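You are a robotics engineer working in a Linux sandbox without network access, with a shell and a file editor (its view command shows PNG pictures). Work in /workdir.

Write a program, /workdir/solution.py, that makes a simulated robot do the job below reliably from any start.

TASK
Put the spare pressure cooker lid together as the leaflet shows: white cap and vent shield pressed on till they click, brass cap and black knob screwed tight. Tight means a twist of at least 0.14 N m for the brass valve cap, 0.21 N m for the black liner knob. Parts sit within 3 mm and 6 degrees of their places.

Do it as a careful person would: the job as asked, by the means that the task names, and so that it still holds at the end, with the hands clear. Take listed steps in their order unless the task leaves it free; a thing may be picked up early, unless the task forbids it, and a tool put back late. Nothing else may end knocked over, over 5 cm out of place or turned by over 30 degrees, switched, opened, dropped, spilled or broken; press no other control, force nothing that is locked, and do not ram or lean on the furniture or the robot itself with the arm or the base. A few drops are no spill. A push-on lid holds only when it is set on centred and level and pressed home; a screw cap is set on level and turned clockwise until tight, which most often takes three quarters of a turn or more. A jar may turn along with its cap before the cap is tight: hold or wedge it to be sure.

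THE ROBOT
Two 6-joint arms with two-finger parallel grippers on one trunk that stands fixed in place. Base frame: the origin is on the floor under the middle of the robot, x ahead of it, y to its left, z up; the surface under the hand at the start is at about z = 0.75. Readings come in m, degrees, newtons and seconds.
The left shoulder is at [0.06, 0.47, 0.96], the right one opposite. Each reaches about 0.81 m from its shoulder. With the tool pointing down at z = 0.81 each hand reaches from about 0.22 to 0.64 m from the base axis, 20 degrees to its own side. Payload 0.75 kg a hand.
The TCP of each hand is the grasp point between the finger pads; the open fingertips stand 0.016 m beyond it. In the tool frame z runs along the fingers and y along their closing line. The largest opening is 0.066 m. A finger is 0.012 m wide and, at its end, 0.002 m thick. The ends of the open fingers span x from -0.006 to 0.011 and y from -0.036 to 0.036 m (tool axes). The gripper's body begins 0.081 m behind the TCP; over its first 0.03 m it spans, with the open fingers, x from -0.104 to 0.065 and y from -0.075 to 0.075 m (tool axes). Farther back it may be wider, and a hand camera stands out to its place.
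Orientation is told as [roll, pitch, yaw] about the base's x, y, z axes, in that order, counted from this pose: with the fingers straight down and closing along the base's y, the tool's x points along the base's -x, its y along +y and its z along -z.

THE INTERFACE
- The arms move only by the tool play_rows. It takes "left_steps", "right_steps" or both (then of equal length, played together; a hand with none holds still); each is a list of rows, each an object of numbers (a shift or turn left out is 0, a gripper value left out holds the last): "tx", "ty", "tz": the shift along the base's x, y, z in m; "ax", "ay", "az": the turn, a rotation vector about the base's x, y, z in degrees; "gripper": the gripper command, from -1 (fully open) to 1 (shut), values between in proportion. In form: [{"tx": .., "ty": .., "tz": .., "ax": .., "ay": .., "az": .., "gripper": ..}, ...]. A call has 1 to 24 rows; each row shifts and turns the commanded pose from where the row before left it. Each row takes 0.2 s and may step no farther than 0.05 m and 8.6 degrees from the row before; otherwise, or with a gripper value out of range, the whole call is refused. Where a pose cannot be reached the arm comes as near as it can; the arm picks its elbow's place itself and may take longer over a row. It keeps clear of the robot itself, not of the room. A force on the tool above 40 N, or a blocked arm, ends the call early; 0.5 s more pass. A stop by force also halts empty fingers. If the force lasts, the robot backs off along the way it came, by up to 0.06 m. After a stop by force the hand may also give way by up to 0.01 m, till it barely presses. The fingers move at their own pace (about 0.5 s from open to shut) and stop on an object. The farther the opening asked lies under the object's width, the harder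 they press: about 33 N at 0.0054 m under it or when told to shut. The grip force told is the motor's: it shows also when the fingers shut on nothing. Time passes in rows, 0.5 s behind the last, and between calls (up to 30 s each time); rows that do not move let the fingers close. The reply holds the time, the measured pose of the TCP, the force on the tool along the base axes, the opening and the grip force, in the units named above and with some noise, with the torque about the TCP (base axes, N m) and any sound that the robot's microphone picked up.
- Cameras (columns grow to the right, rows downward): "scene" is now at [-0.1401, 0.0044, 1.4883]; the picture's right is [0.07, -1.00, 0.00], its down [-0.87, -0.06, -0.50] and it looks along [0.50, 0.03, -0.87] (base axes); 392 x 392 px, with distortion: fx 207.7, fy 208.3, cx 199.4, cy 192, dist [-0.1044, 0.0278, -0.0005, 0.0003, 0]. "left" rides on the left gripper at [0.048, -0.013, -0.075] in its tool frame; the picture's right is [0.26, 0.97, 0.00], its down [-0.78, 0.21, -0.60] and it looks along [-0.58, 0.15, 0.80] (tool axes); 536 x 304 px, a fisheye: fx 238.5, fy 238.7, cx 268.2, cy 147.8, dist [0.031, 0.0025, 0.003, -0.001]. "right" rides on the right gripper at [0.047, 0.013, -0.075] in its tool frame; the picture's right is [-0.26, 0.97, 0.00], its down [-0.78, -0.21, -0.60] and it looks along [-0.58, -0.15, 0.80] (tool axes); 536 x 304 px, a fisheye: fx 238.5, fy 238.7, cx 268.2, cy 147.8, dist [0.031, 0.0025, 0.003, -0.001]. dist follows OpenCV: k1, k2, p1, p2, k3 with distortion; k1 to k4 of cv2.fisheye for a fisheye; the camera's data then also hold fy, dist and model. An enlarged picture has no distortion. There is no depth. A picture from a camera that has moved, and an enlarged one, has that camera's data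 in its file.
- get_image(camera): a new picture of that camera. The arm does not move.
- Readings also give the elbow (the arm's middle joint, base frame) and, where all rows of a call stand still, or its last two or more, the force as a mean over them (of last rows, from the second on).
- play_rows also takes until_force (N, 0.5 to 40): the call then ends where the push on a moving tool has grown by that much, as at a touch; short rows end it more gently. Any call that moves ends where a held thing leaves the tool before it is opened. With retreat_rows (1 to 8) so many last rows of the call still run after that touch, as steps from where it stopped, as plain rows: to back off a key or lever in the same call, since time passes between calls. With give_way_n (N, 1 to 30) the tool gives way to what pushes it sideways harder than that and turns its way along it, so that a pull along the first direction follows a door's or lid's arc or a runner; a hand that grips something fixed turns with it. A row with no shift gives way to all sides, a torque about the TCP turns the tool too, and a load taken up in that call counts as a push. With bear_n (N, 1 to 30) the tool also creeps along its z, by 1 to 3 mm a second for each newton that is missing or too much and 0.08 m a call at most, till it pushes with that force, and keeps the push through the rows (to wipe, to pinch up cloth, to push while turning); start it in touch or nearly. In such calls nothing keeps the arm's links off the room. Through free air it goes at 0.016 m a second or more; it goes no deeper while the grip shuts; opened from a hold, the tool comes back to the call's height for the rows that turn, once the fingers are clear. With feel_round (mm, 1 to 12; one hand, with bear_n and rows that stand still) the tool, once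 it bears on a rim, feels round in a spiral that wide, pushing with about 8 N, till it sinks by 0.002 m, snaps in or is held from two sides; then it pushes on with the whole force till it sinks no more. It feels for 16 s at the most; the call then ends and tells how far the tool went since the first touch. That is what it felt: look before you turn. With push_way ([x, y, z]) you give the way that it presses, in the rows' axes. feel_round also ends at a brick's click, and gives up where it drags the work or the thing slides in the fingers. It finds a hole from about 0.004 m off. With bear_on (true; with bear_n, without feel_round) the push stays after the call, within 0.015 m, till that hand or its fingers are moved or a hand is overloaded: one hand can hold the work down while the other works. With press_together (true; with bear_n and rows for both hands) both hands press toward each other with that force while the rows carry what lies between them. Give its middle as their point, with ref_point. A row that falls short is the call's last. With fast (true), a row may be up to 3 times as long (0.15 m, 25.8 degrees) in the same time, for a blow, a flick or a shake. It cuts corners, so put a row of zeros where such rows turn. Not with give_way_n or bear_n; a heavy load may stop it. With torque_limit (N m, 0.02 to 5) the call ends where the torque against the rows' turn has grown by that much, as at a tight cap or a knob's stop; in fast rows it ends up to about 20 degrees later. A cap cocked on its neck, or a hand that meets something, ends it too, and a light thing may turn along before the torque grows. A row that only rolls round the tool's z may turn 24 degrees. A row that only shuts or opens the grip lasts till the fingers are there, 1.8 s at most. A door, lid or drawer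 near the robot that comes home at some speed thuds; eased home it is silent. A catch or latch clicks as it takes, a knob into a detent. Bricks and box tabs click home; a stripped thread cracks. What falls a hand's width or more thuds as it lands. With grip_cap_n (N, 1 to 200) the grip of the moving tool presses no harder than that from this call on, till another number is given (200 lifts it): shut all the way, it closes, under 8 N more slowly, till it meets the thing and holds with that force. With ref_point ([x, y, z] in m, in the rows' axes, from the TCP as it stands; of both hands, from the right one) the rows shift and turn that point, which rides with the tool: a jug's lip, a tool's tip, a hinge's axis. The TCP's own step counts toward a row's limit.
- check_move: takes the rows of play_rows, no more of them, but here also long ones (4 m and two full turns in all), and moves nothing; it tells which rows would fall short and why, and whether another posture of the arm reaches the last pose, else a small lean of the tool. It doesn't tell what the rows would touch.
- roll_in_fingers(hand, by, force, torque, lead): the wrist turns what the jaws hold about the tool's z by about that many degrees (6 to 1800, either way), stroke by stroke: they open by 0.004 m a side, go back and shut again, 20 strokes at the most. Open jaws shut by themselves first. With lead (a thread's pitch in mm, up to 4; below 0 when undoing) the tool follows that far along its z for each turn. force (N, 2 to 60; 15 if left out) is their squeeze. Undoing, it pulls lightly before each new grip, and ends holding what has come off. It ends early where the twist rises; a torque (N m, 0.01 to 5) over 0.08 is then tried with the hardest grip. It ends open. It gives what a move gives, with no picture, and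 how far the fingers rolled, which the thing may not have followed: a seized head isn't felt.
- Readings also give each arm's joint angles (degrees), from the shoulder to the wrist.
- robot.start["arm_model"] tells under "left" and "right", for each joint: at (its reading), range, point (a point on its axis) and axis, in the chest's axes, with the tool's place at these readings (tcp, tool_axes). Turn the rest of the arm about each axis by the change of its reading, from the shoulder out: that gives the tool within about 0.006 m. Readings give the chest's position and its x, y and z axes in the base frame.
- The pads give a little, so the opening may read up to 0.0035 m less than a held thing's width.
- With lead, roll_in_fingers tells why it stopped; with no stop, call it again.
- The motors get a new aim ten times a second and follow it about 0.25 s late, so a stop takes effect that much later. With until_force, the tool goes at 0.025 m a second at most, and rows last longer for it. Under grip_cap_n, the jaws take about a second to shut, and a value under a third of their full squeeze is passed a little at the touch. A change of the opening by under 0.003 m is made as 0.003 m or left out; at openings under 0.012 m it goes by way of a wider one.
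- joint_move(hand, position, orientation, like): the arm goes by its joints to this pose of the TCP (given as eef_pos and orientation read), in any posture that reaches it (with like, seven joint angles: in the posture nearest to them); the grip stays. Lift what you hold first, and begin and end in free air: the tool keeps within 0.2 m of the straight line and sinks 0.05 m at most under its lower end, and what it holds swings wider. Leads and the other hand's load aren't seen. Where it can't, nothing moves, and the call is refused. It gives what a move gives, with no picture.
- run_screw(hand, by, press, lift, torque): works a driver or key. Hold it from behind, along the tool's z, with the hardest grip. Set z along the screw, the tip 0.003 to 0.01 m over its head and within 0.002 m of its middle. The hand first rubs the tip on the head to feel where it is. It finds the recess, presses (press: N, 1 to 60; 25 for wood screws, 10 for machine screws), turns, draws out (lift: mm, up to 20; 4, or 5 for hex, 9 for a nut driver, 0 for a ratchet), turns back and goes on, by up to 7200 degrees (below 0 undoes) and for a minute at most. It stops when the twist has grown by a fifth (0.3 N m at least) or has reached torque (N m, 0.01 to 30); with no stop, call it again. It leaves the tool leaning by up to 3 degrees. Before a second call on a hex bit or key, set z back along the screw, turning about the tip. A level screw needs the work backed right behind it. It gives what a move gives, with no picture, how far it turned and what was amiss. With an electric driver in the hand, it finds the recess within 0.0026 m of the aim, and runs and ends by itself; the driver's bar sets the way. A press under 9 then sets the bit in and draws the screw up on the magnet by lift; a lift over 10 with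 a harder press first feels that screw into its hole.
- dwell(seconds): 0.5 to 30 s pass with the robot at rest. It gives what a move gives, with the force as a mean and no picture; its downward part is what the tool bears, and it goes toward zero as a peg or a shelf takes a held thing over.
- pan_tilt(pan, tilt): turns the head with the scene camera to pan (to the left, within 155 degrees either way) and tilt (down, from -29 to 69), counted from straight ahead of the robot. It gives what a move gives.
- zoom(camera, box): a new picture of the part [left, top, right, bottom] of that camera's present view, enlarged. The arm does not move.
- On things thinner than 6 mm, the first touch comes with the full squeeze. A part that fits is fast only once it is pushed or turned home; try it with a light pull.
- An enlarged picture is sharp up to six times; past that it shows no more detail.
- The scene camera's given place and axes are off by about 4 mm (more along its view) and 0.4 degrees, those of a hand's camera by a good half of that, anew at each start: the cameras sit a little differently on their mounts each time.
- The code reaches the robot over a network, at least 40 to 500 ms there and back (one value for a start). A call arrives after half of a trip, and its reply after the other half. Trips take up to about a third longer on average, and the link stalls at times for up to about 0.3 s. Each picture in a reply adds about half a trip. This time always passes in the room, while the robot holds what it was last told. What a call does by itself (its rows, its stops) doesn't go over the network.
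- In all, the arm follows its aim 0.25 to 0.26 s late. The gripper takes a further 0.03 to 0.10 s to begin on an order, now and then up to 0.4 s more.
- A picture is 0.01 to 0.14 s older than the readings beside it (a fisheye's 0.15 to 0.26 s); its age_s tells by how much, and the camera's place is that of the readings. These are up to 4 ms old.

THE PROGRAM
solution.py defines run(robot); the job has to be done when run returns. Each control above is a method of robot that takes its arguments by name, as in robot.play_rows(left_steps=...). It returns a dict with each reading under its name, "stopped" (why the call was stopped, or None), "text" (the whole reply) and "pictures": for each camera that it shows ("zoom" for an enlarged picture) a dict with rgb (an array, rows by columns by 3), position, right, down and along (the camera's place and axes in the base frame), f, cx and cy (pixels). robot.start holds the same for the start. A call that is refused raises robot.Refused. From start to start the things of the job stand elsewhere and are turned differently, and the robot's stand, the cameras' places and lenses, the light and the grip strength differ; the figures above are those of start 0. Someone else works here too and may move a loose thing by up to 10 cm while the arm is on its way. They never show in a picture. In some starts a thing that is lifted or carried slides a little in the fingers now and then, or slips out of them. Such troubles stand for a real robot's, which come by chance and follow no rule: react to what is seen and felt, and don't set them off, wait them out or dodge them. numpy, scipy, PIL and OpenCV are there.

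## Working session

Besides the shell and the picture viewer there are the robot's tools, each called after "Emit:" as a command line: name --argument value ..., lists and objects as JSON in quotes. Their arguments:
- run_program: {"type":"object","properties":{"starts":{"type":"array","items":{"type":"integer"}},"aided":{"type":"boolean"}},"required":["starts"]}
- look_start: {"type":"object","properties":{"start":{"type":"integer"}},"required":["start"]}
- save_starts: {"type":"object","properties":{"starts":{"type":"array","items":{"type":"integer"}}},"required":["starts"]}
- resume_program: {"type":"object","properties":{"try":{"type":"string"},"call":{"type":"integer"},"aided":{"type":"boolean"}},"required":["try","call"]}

Start 0 reads:
time_s: 0.0
left_eef_pos: [0.3077, 0.174, 1.0982]
left_orientation: [0.6, 0.6, -0.2]
left_contact_force: [0.0, 0.0, 0.0]
left_moment: [0.03, 0.0, 0.03]
left_width: 0.0659
left_grip_force: 0.0
left_joint angles: [50.0, 6.4, 0.0, 74.7, 0.1, 99.8, 49.8]
left_elbow: [0.1188, 0.399, 1.2521]
right_eef_pos: [0.2793, -0.0703, 1.0673]
right_orientation: [-0.8, 0.4, 0.2]
right_contact_force: [0.2, 0.6, 0.2]
right_moment: [0.0, -0.02, -0.02]
right_width: 0.0659
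right_grip_force: 0.1
right_joint angles: [61.3, 21.0, 0.0, 59.7, 0.0, 100.2, 61.0]
right_elbow: [0.1382, -0.3271, 1.219]
chest position: [-0.0001, 0.0001, 0.9599]
chest axes: [[1.0, 0.0, 0.0], [0.0, 1.0, 0.0], [0.0, 0.0, 1.0]]
head pan, tilt: [3.8, 60.2]
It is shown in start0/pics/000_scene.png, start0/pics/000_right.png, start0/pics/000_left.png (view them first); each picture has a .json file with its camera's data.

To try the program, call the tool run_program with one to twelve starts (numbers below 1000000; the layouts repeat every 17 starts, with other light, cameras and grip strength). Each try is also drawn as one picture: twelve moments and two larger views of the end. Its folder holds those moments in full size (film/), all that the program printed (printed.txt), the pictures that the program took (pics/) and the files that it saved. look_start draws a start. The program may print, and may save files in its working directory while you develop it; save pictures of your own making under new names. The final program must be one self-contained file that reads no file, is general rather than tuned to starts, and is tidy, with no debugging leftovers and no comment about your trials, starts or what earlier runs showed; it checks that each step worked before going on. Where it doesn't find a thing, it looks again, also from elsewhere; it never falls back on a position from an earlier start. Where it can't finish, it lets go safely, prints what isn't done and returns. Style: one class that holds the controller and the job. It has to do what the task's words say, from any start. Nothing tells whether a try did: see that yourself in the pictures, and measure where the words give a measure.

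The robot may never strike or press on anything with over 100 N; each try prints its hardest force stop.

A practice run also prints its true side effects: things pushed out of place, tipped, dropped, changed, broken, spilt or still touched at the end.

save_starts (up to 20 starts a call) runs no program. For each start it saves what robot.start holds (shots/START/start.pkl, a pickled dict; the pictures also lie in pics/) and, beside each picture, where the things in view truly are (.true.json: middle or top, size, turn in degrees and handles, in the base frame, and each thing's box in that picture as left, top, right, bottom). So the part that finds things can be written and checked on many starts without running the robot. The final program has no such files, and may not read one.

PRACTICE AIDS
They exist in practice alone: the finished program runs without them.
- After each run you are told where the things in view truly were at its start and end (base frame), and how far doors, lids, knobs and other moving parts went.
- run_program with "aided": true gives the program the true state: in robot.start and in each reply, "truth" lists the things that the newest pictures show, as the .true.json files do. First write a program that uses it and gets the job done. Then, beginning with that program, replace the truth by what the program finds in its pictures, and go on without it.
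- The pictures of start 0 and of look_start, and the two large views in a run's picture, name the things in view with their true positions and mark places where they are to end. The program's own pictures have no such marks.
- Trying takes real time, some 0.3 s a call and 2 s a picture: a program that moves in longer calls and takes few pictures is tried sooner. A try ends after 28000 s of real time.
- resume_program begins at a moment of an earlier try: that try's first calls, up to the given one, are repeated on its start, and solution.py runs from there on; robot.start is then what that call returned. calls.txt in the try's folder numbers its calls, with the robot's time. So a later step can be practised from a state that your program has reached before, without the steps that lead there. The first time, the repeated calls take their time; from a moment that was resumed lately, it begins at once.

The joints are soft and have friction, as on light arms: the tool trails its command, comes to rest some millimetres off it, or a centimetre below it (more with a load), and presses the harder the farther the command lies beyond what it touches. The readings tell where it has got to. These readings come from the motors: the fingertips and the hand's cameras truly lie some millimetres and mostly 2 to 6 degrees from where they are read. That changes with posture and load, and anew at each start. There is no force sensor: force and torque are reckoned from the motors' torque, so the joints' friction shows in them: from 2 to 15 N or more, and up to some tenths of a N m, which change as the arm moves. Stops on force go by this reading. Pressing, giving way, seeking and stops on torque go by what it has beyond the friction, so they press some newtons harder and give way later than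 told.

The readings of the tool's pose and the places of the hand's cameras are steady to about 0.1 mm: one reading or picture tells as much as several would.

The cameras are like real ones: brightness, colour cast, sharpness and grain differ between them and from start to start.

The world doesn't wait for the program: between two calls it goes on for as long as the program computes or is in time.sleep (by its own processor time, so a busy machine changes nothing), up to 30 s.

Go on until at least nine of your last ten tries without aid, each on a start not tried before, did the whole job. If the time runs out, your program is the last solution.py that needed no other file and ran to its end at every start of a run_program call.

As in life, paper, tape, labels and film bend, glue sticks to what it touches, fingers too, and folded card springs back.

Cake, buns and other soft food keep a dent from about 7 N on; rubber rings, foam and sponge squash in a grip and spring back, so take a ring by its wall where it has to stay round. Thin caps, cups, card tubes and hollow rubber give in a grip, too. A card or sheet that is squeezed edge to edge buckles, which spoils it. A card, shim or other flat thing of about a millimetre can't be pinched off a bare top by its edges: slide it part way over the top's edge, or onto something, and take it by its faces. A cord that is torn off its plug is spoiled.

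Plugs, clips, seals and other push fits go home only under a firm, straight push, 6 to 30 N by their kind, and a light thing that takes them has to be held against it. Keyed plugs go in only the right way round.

```bash
cd /workdir; ls -laR . | head -60; cat start0/pics/*.json; nproc; free -g; python3 -c "import cv2, scipy, numpy, sys; print(cv2.__version__, scipy.__version__, numpy.__version__, sys.version)"; pip list 2>/dev/null
```

```text
.:
total 16
drwxr-xr-x  4 agent agent 4096 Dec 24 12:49 .
drwxr-xr-x 22 root  root  4096 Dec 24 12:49 ..
drwxr-xr-x  2 agent agent 4096 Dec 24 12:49 pics
drwxr-xr-x  3 agent agent 4096 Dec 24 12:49 start0

./pics:
total 8
drwxr-xr-x 2 agent agent 4096 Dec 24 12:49 .
drwxr-xr-x 4 agent agent 4096 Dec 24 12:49 ..

./start0:
total 12
drwxr-xr-x 3 agent agent 4096 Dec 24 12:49 .
drwxr-xr-x 4 agent agent 4096 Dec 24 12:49 ..
drwxr-xr-x 2 agent agent 4096 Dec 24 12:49 pics

./start0/pics:
total 748
drwxr-xr-x 2 agent agent   4096 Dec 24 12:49 .
drwxr-xr-x 3 agent agent   4096 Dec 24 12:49 ..
-rw-r--r-- 1 agent agent    269 Jan  1  1970 000_left.json
-rw-r--r-- 1 agent agent 239321 Jan  1  1970 000_left.png
-rw-r--r-- 1 agent agent    272 Jan  1  1970 000_right.json
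-rw-r--r-- 1 agent agent 265309 Jan  1  1970 000_right.png
-rw-r--r-- 1 agent agent    278 Jan  1  1970 000_scene.json
-rw-r--r-- 1 agent agent 235299 Jan  1  1970 000_scene.png
{"position": [0.2615, 0.1604, 1.174], "right": [-0.254, 0.9671, 0.0132], "down": [0.7822, 0.1974, 0.5909], "along": [0.5689, 0.1604, -0.8066], "f": 238.5, "cx": 268.2, "cy": 147.8, "fy": 238.7, "dist": [0.031, 0.0025, 0.003, -0.001], "model": "fisheye", "age_s": 0.173}{"position": [0.2326, -0.0573, 1.142], "right": [0.2516, 0.9678, -0.0141], "down": [0.7799, -0.1941, 0.595], "along": [0.5731, -0.1607, -0.8036], "f": 238.5, "cx": 268.2, "cy": 147.8, "fy": 238.7, "dist": [0.031, 0.0025, 0.003, -0.001], "model": "fisheye", "age_s": 0.209}{"position": [-0.1401, 0.0044, 1.4883], "right": [0.0666, -0.9978, 0.0], "down": [-0.8654, -0.0578, -0.4977], "along": [0.4966, 0.0331, -0.8674], "f": 207.7, "cx": 199.4, "cy": 192.0, "fy": 208.3, "dist": [-0.1044, 0.0278, -0.0005, 0.0003, 0], "model": "radial", "age_s": 0.032}2
               total        used        free      shared  buff/cache   available
Mem:               3           0           3           0           0           3
Swap:              0           0           0
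4.12.0 1.16.1 2.3.5 3.13.15 (main, Aug  5 2026, 12:25:43) [GCC 15.3.0]
```

View /workdir/start0/pics/000_scene.png

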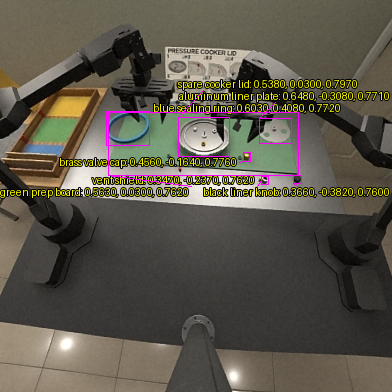

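View /workdir/start0/pics/000_right.png

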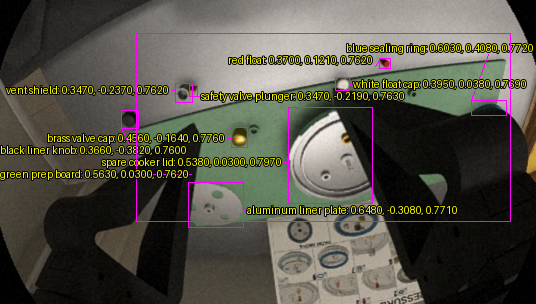

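View /workdir/start0/pics/000_left.png

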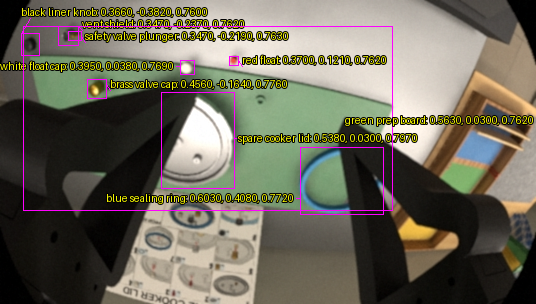

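Emit:
save_starts --starts '[0,1,2,3,4,5,6,7,8,9,10,11,12,13,14,15,16]'

```text
shots/0: start.pkl, pics/000_scene.true.json, pics/000_right.true.json, pics/000_left.true.json
shots/1: start.pkl, pics/000_scene.true.json, pics/000_right.true.json, pics/000_left.true.json
shots/2: start.pkl, pics/000_scene.true.json, pics/000_right.true.json, pics/000_left.true.json
shots/3: start.pkl, pics/000_scene.true.json, pics/000_right.true.json, pics/000_left.true.json
shots/4: start.pkl, pics/000_scene.true.json, pics/000_right.true.json, pics/000_left.true.json
shots/5: start.pkl, pics/000_scene.true.json, pics/000_right.true.json, pics/000_left.true.json
shots/6: start.pkl, pics/000_scene.true.json, pics/000_right.true.json, pics/000_left.true.json
shots/7: start.pkl, pics/000_scene.true.json, pics/000_right.true.json, pics/000_left.true.json
shots/8: start.pkl, pics/000_scene.true.json, pics/000_right.true.json, pics/000_left.true.json
shots/9: start.pkl, pics/000_scene.true.json, pics/000_right.true.json, pics/000_left.true.json
shots/10: start.pkl, pics/000_scene.true.json, pics/000_right.true.json, pics/000_left.true.json
shots/11: start.pkl, pics/000_scene.true.json, pics/000_right.true.json, pics/000_left.true.json
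shots/12: start.pkl, pics/000_scene.true.json, pics/000_right.true.json, pics/000_left.true.json
shots/13: start.pkl, pics/000_scene.true.json, pics/000_right.true.json, pics/000_left.true.json
shots/14: start.pkl, pics/000_scene.true.json, pics/000_right.true.json, pics/000_left.true.json
shots/15: start.pkl, pics/000_scene.true.json, pics/000_right.true.json, pics/000_left.true.json
shots/16: start.pkl, pics/000_scene.true.json, pics/000_right.true.json, pics/000_left.true.json
```

```bash
cd /workdir; cat > solution.py <<'EOF'
import numpy as np
def run(robot):
    s = robot.start
    print({k: (v if k not in ('pictures',) else list(v)) for k, v in s.items()})
    r = robot.zoom(camera='scene', box=[160, 35, 260, 110])
    print(r['text'])
    r = robot.zoom(camera='scene', box=[170, 105, 240, 175])
    r = robot.zoom(camera='scene', box=[230, 130, 310, 200])
    print({k: (v if k not in ('pictures',) else {a:{c:d for c,d in b.items() if c!='rgb'} for a,b in v.items()}) for k, v in r.items()})
EOF
```

```text
(no output)
```

Emit:
run_program --starts '[0]' --aided true

```text
start 0: the program ran to its end; ended at 0 s after 3 calls; force stops 0; side effects: none; picture: runs/002_start0/film.png
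truly, at the start (base frame, m): red float middle [0.37, 0.121, 0.762], turned -53.0 degrees; safety valve plunger middle [0.347, -0.219, 0.763], turned -154.0 degrees; blue sealing ring middle [0.603, 0.408, 0.772], turned 79.0 degrees; aluminum liner plate middle [0.648, -0.308, 0.771], turned -8.0 degrees; white float cap middle [0.395, 0.038, 0.769], turned 148.0 degrees; brass valve cap middle [0.456, -0.164, 0.776], turned 66.0 degrees; vent shield middle [0.347, -0.237, 0.762], turned 35.0 degrees; black liner knob middle [0.366, -0.382, 0.76], turned -46.0 degrees; spare cooker lid middle [0.538, 0.03, 0.797], turned -90.0 degrees; green prep board middle [0.563, 0.03, 0.762], turned -90.0 degrees
truly, at the end (base frame, m): red float middle [0.37, 0.121, 0.762], turned -53.0 degrees; safety valve plunger middle [0.347, -0.219, 0.763], turned -154.0 degrees; blue sealing ring middle [0.603, 0.408, 0.772], turned 79.0 degrees; aluminum liner plate middle [0.648, -0.308, 0.771], turned -8.0 degrees; white float cap middle [0.395, 0.038, 0.769], turned 148.0 degrees; brass valve cap middle [0.456, -0.164, 0.776], turned 66.0 degrees; vent shield middle [0.347, -0.237, 0.762], turned 35.0 degrees; black liner knob middle [0.366, -0.382, 0.76], turned -46.0 degrees; spare cooker lid middle [0.538, 0.03, 0.797], turned -90.0 degrees; green prep board middle [0.563, 0.03, 0.762], turned -90.0 degrees
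 [-105.0, 126.0], [-175.0, 175.0]], 'point': [[0.06, -0.47, -0.0481], [0.06, -0.47, 0.0], [0.06, -0.47, 0.0], [0.1384, -0.3271, 0.2588], [0.2333, -0.1541, 0.2911], [0.2807, -0.0675, 0.3073], [0.28, -0.069, 0.2025]], 'axis': [[0.0, 0.0, 1.0], [-0.8768, 0.4808, 0.0], [0.0, 0.0, 0.0], [-0.8768, 0.4808, 0.0], [0.4745, 0.8653, 0.1614], [-0.8768, 0.4809, -0.0007], [-0.0069, -0.0139, -0.9999]], 'slides': [False, False, False, False, False, False, False], 'tcp': [0.2794, -0.0703, 0.1075], 'tool_axes': [[-1.0, -0.0038, 0.0061], [-0.0039, 0.9999, -0.0138], [-0.0061, -0.0139, -0.9999]]}}}
3.69 times; it has an f, cx and cy of its own
{'stopped': None, 'text': '4.66 times; it has an f, cx and cy of its own', '4.66 times; it has an f, cx and cy of its own': '', 'truth': [{'name': 'red float', 'centre': [0.37, 0.121, 0.762], 'size': [0.012, 0.012, 0.024], 'yaw': -53.0, 'tilt': 0, 'foot_top_z': [0.75, 0.774]}, {'name': 'safety valve plunger', 'centre': [0.347, -0.219, 0.763], 'size': [0.01, 0.01, 0.026], 'yaw': -154.0, 'tilt': 0, 'foot_top_z': [0.75, 0.776]}, {'name': 'blue sealing ring', 'centre': [0.603, 0.408, 0.772], 'size': [0.208, 0.208, 0.02], 'yaw': 79.0, 'tilt': 0, 'foot_top_z': [0.762, 0.782]}, {'name': 'aluminum liner plate', 'centre': [0.648, -0.308, 0.771], 'size': [0.17, 0.17, 0.018], 'yaw': -8.0, 'tilt': 0, 'foot_top_z': [0.762, 0.78]}, {'name': 'white float cap', 'centre': [0.395, 0.038, 0.769], 'size': [0.02, 0.02, 0.015], 'yaw': 148.0, 'tilt': 0, 'foot_top_z': [0.762, 0.777]}, {'name': 'brass valve cap', 'centre': [0.456, -0.164, 0.776], 'size': [0.027, 0.027, 0.029], 'yaw': 66.0, 'tilt': 0, 'foot_top_z': [0.762, 0.791]}, {'name': 'vent shield', 'centre': [0.347, -0.237, 0.762], 'size': [0.026, 0.026, 0.025], 'yaw': 35.0, 'tilt': 180, 'foot_top_z': [0.75, 0.775]}, {'name':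 'black liner knob', 'centre': [0.366, -0.382, 0.76], 'size': [0.032, 0.032, 0.021], 'yaw': -46.0, 'tilt': 0, 'foot_top_z': [0.75, 0.771]}, {'name': 'spare cooker lid', 'centre': [0.538, 0.03, 0.797], 'size': [0.224, 0.224, 0.071], 'yaw': -90.0, 'tilt': 0, 'foot_top_z': [0.762, 0.833]}, {'name': 'green prep board', 'centre': [0.563, 0.03, 0.762], 'size': [0.84, 0.34, 0.024], 'yaw': -90.0, 'tilt': 0, 'foot_top_z': [0.75, 0.774]}], 'pictures': {'zoom': {'position': array([-0.1401,  0.0044,  1.4883]), 'right': array([ 0.0666, -0.9978,  0.    ]), 'down': array([-0.8654, -0.0578, -0.4977]), 'along': array([ 0.4966,  0.0331, -0.8674]), 'f': 968.6, 'cx': -143.2, 'cy': 326.1, 'age_s': 0.05}}}
```

```bash
cd /workdir; find runs | head -50; cat runs/002_start0/printed.txt | head -c 9000; cat shots/0/pics/000_scene.true.json; cat runs/002_start0/calls.txt
```

```text
runs
runs/002_start0
runs/002_start0/film
runs/002_start0/film/01_0s.png
runs/002_start0/film/11_0s.png
runs/002_start0/film/09_0s.png
runs/002_start0/film/03_0s.png
runs/002_start0/film/06_0s.png
runs/002_start0/film/02_0s.png
runs/002_start0/film/00_0s.png
runs/002_start0/film/04_0s.png
runs/002_start0/film/10_0s.png
runs/002_start0/film/08_0s.png
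runs/002_start0/film/07_0s.png
runs/002_start0/film/05_0s.png
runs/002_start0/calls.txt
runs/002_start0/solution.py
runs/002_start0/printed.txt
runs/002_start0/pics
runs/002_start0/pics/000_scene.png
runs/002_start0/pics/003_zoom.json
runs/002_start0/pics/000_left.json
runs/002_start0/pics/000_left.png
runs/002_start0/pics/002_zoom.json
runs/002_start0/pics/000_scene.json
runs/002_start0/pics/000_right.png
runs/002_start0/pics/001_zoom.png
runs/002_start0/pics/001_zoom.json
runs/002_start0/pics/003_zoom.png
runs/002_start0/pics/002_zoom.png
runs/002_start0/pics/000_right.json
runs/002_start0/film.png
{'stopped': None, 'text': 'time_s: 0.0\nleft_eef_pos: [0.3077, 0.174, 1.0982]\nleft_orientation: [0.6, 0.6, -0.2]\nleft_contact_force: [0.0, 0.0, 0.0]\nleft_moment: [0.03, 0.0, 0.03]\nleft_width: 0.0659\nleft_grip_force: 0.0\nleft_joint angles: [50.0, 6.4, 0.0, 74.7, 0.1, 99.8, 49.8]\nleft_elbow: [0.1188, 0.399, 1.2521]\nright_eef_pos: [0.2793, -0.0703, 1.0673]\nright_orientation: [-0.8, 0.4, 0.2]\nright_contact_force: [0.2, 0.6, 0.2]\nright_moment: [0.0, -0.02, -0.02]\nright_width: 0.0659\nright_grip_force: 0.1\nright_joint angles: [61.3, 21.0, 0.0, 59.7, 0.0, 100.2, 61.0]\nright_elbow: [0.1382, -0.3271, 1.219]\nchest position: [-0.0001, 0.0001, 0.9599]\nchest axes: [[1.0, 0.0, 0.0], [0.0, 1.0, 0.0], [0.0, 0.0, 1.0]]\nhead pan, tilt: [3.8, 60.2]', 'time_s': 0.0, 'left_eef_pos': [0.3077, 0.174, 1.0982], 'left_orientation': [0.6, 0.6, -0.2], 'left_contact_force': [0.0, 0.0, 0.0], 'left_moment': [0.03, 0.0, 0.03], 'left_width': 0.0659, 'left_grip_force': 0.0, 'left_joint angles': [50.0, 6.4, 0.0, 74.7, 0.1, 99.8, 49.8], 'left_elbow': [0.1188, 0.399, 1.2521], 'right_eef_pos': [0.2793, -0.0703, 1.0673], 'right_orientation': [-0.8, 0.4, 0.2], 'right_contact_force': [0.2, 0.6, 0.2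], 'right_moment': [0.0, -0.02, -0.02], 'right_width': 0.0659, 'right_grip_force': 0.1, 'right_joint angles': [61.3, 21.0, 0.0, 59.7, 0.0, 100.2, 61.0], 'right_elbow': [0.1382, -0.3271, 1.219], 'chest position': [-0.0001, 0.0001, 0.9599], 'chest axes': [[1.0, 0.0, 0.0], [0.0, 1.0, 0.0], [0.0, 0.0, 1.0]], 'head pan, tilt': [3.8, 60.2], 'truth': [{'name': 'red float', 'centre': [0.37, 0.121, 0.762], 'size': [0.012, 0.012, 0.024], 'yaw': -53.0, 'tilt': 0, 'foot_top_z': [0.75, 0.774]}, {'name': 'safety valve plunger', 'centre': [0.347, -0.219, 0.763], 'size': [0.01, 0.01, 0.026], 'yaw': -154.0, 'tilt': 0, 'foot_top_z': [0.75, 0.776]}, {'name': 'blue sealing ring', 'centre': [0.603, 0.408, 0.772], 'size': [0.208, 0.208, 0.02], 'yaw': 79.0, 'tilt': 0, 'foot_top_z': [0.762, 0.782]}, {'name': 'aluminum liner plate', 'centre': [0.648, -0.308, 0.771], 'size': [0.17, 0.17, 0.018], 'yaw': -8.0, 'tilt': 0, 'foot_top_z': [0.762, 0.78]}, {'name': 'white float cap', 'centre': [0.395, 0.038, 0.769], 'size': [0.02, 0.02, 0.015], 'yaw': 148.0, 'tilt': 0, 'foot_top_z': [0.762, 0.777]}, {'name': 'brass valve cap', 'centre': [0.456, -0.164, 0.776], 'size': [0.027, 0.027, 0.029], 'yaw': 66.0, 'tilt': 0, 'foot_top_z': [0.762, 0.791]}, {'name': 'vent shield', 'centre': [0.347, -0.237, 0.762], 'size': [0.026, 0.026, 0.025], 'yaw': 35.0, 'tilt': 180, 'foot_top_z': [0.75, 0.775]}, {'name': 'black liner knob', 'centre': [0.366, -0.382, 0.76], 'size': [0.032, 0.032, 0.021], 'yaw': -46.0, 'tilt': 0, 'foot_top_z': [0.75, 0.771]}, {'name': 'spare cooker lid', 'centre': [0.538, 0.03, 0.797], 'size': [0.224, 0.224, 0.071], 'yaw': -90.0, 'tilt': 0, 'foot_top_z': [0.762, 0.833]}, {'name': 'green prep board', 'centre': [0.563, 0.03, 0.762], 'size': [0.84, 0.34, 0.024], 'yaw': -90.0, 'tilt': 0, 'foot_top_z':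 [0.75, 0.774]}], 'pictures': ['scene', 'right', 'left'], 'arm_model': {'left': {'at': [50.04, 6.38, 0.0, 74.72, 0.13, 99.76, 49.83], 'range': [[-175.0, 175.0], [-104.0, 70.0], [0.0, 0.0], [2.0, 178.0], [-175.0, 175.0], [-105.0, 126.0], [-175.0, 175.0]], 'point': [[0.06, 0.47, -0.048], [0.06, 0.47, 0.0], [0.06, 0.47, 0.0], [0.1194, 0.3991, 0.2915], [0.2463, 0.2476, 0.3224], [0.3098, 0.1719, 0.3379], [0.3086, 0.173, 0.2332]], 'axis': [[0.0, 0.0, -1.0], [0.7665, 0.6423, 0.0], [0.0, 0.0, 0.0], [0.7665, 0.6423, 0.0], [-0.6346, 0.7573, -0.1546], [0.7667, 0.642, -0.0023], [0.0115, -0.0102, 0.9999]], 'slides': [False, False, False, False, False, False, False], 'tcp': [0.3076, 0.1739, 0.1382], 'tool_axes': [[-0.9999, 0.0031, 0.0107], [0.0033, 0.9999, 0.0101], [-0.0107, 0.0102, -0.9999]]}, 'right': {'at': [61.26, 20.96, 0.0, 59.74, -0.04, 100.18, 60.99], 'range': [[-175.0, 175.0], [-104.0, 70.0], [0.0, 0.0], [2.0, 178.0], [-175.0, 175.0], [-105.0, 126.0], [-175.0, 175.0]], 'point': [[0.06, -0.47, -0.0481], [0.06, -0.47, 0.0], [0.06, -0.47, 0.0], [0.1384, -0.3271, 0.2588], [0.2333, -0.1541, 0.2911], [0.2807, -0.0675, 0.3073], [0.28, -0.069, 0.2025]], 'axis': [[0.0, 0.0, 1.0], [-0.8768, 0.4808, 0.0], [0.0, 0.0, 0.0], [-0.8768, 0.4808, 0.0], [0.4745, 0.8653, 0.1614], [-0.8768, 0.4809, -0.0007], [-0.0069, -0.0139, -0.9999]], 'slides': [False, False, False, False, False, False, False], 'tcp': [0.2794, -0.0703, 0.1075], 'tool_axes': [[-1.0, -0.0038, 0.0061], [-0.0039, 0.9999, -0.0138], [-0.0061, -0.0139, -0.9999]]}}}
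3.69 times; it has an f, cx and cy of its own
{'stopped': None, 'text': '4.66 times; it has an f, cx and cy of its own', '4.66 times; it has an f, cx and cy of its own': '', 'truth': [{'name': 'red float', 'centre': [0.37, 0.121, 0.762], 'size': [0.012, 0.012, 0.024], 'yaw': -53.0, 'tilt': 0, 'foot_top_z': [0.75, 0.774]}, {'name': 'safety valve plunger', 'centre': [0.347, -0.219, 0.763], 'size': [0.01, 0.01, 0.026], 'yaw': -154.0, 'tilt': 0, 'foot_top_z': [0.75, 0.776]}, {'name': 'blue sealing ring', 'centre': [0.603, 0.408, 0.772], 'size': [0.208, 0.208, 0.02], 'yaw': 79.0, 'tilt': 0, 'foot_top_z': [0.762, 0.782]}, {'name': 'aluminum liner plate', 'centre': [0.648, -0.308, 0.771], 'size': [0.17, 0.17, 0.018], 'yaw': -8.0, 'tilt': 0, 'foot_top_z': [0.762, 0.78]}, {'name': 'white float cap', 'centre': [0.395, 0.038, 0.769], 'size': [0.02, 0.02, 0.015], 'yaw': 148.0, 'tilt': 0, 'foot_top_z': [0.762, 0.777]}, {'name': 'brass valve cap', 'centre': [0.456, -0.164, 0.776], 'size': [0.027, 0.027, 0.029], 'yaw': 66.0, 'tilt': 0, 'foot_top_z': [0.762, 0.791]}, {'name': 'vent shield', 'centre': [0.347, -0.237, 0.762], 'size': [0.026, 0.026, 0.025], 'yaw': 35.0, 'tilt': 180, 'foot_top_z': [0.75, 0.775]}, {'name': 'black liner knob', 'centre': [0.366, -0.382, 0.76], 'size': [0.032, 0.032, 0.021], 'yaw': -46.0, 'tilt': 0, 'foot_top_z': [0.75, 0.771]}, {'name': 'spare cooker lid', 'centre': [0.538, 0.03, 0.797], 'size': [0.224, 0.224, 0.071], 'yaw': -90.0, 'tilt': 0, 'foot_top_z': [0.762, 0.833]}, {'name': 'green prep board', 'centre': [0.563, 0.03, 0.762], 'size': [0.84, 0.34, 0.024], 'yaw': -90.0, 'tilt': 0, 'foot_top_z': [0.75, 0.774]}], 'pictures': {'zoom': {'position': array([-0.1401,  0.0044,  1.4883]), 'right': array([ 0.0666, -0.9978,  0.    ]), 'down': array([-0.8654, -0.0578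, -0.4977]), 'along': array([ 0.4966,  0.0331, -0.8674]), 'f': 968.6, 'cx': -143.2, 'cy': 326.1, 'age_s': 0.05}}}
{"time_s": 0.0, "things": [{"name": "red float", "centre": [0.37, 0.121, 0.762], "size": [0.012, 0.012, 0.024], "yaw": -53.0, "tilt": 0, "foot_top_z": [0.75, 0.774]}, {"name": "safety valve plunger", "centre": [0.347, -0.219, 0.763], "size": [0.01, 0.01, 0.026], "yaw": -154.0, "tilt": 0, "foot_top_z": [0.75, 0.776]}, {"name": "blue sealing ring", "centre": [0.603, 0.408, 0.772], "size": [0.208, 0.208, 0.02], "yaw": 79.0, "tilt": 0, "foot_top_z": [0.762, 0.782], "box": [106, 111, 149, 145]}, {"name": "aluminum liner plate", "centre": [0.648, -0.308, 0.771], "size": [0.17, 0.17, 0.018], "yaw": -8.0, "tilt": 0, "foot_top_z": [0.762, 0.78], "box": [259, 118, 291, 143]}, {"name": "white float cap", "centre": [0.395, 0.038, 0.769], "size": [0.02, 0.02, 0.015], "yaw": 148.0, "tilt": 0, "foot_top_z": [0.762, 0.777]}, {"name": "brass valve cap", "centre": [0.456, -0.164, 0.776], "size": [0.027, 0.027, 0.029], "yaw": 66.0, "tilt": 0, "foot_top_z": [0.762, 0.791], "box": [243, 152, 250, 161]}, {"name": "vent shield", "centre": [0.347, -0.237, 0.762], "size": [0.026, 0.026, 0.025], "yaw": 35.0, "tilt": 180, "foot_top_z": [0.75, 0.775], "box": [261, 176, 268, 184]}, {"name": "black liner knob", "centre": [0.366, -0.382, 0.76], "size": [0.032, 0.032, 0.021], "yaw": -46.0, "tilt": 0, "foot_top_z": [0.75, 0.771], "box": [293, 175, 301, 183]}, {"name": "spare cooker lid", "centre": [0.538, 0.03, 0.797], "size": [0.224, 0.224, 0.071], "yaw": -90.0, "tilt": 0, "foot_top_z": [0.762, 0.833], "box": [178, 117, 229, 156]}, {"name": "green prep board", "centre": [0.563, 0.03, 0.762], "size": [0.84, 0.34, 0.024], "yaw": -90.0, "tilt": 0, "foot_top_z": [0.75, 0.774], "box": [108, 112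, 298, 175]}]}1 0.1 s zoom
2 0.2 s zoom
3 0.3 s zoom
```

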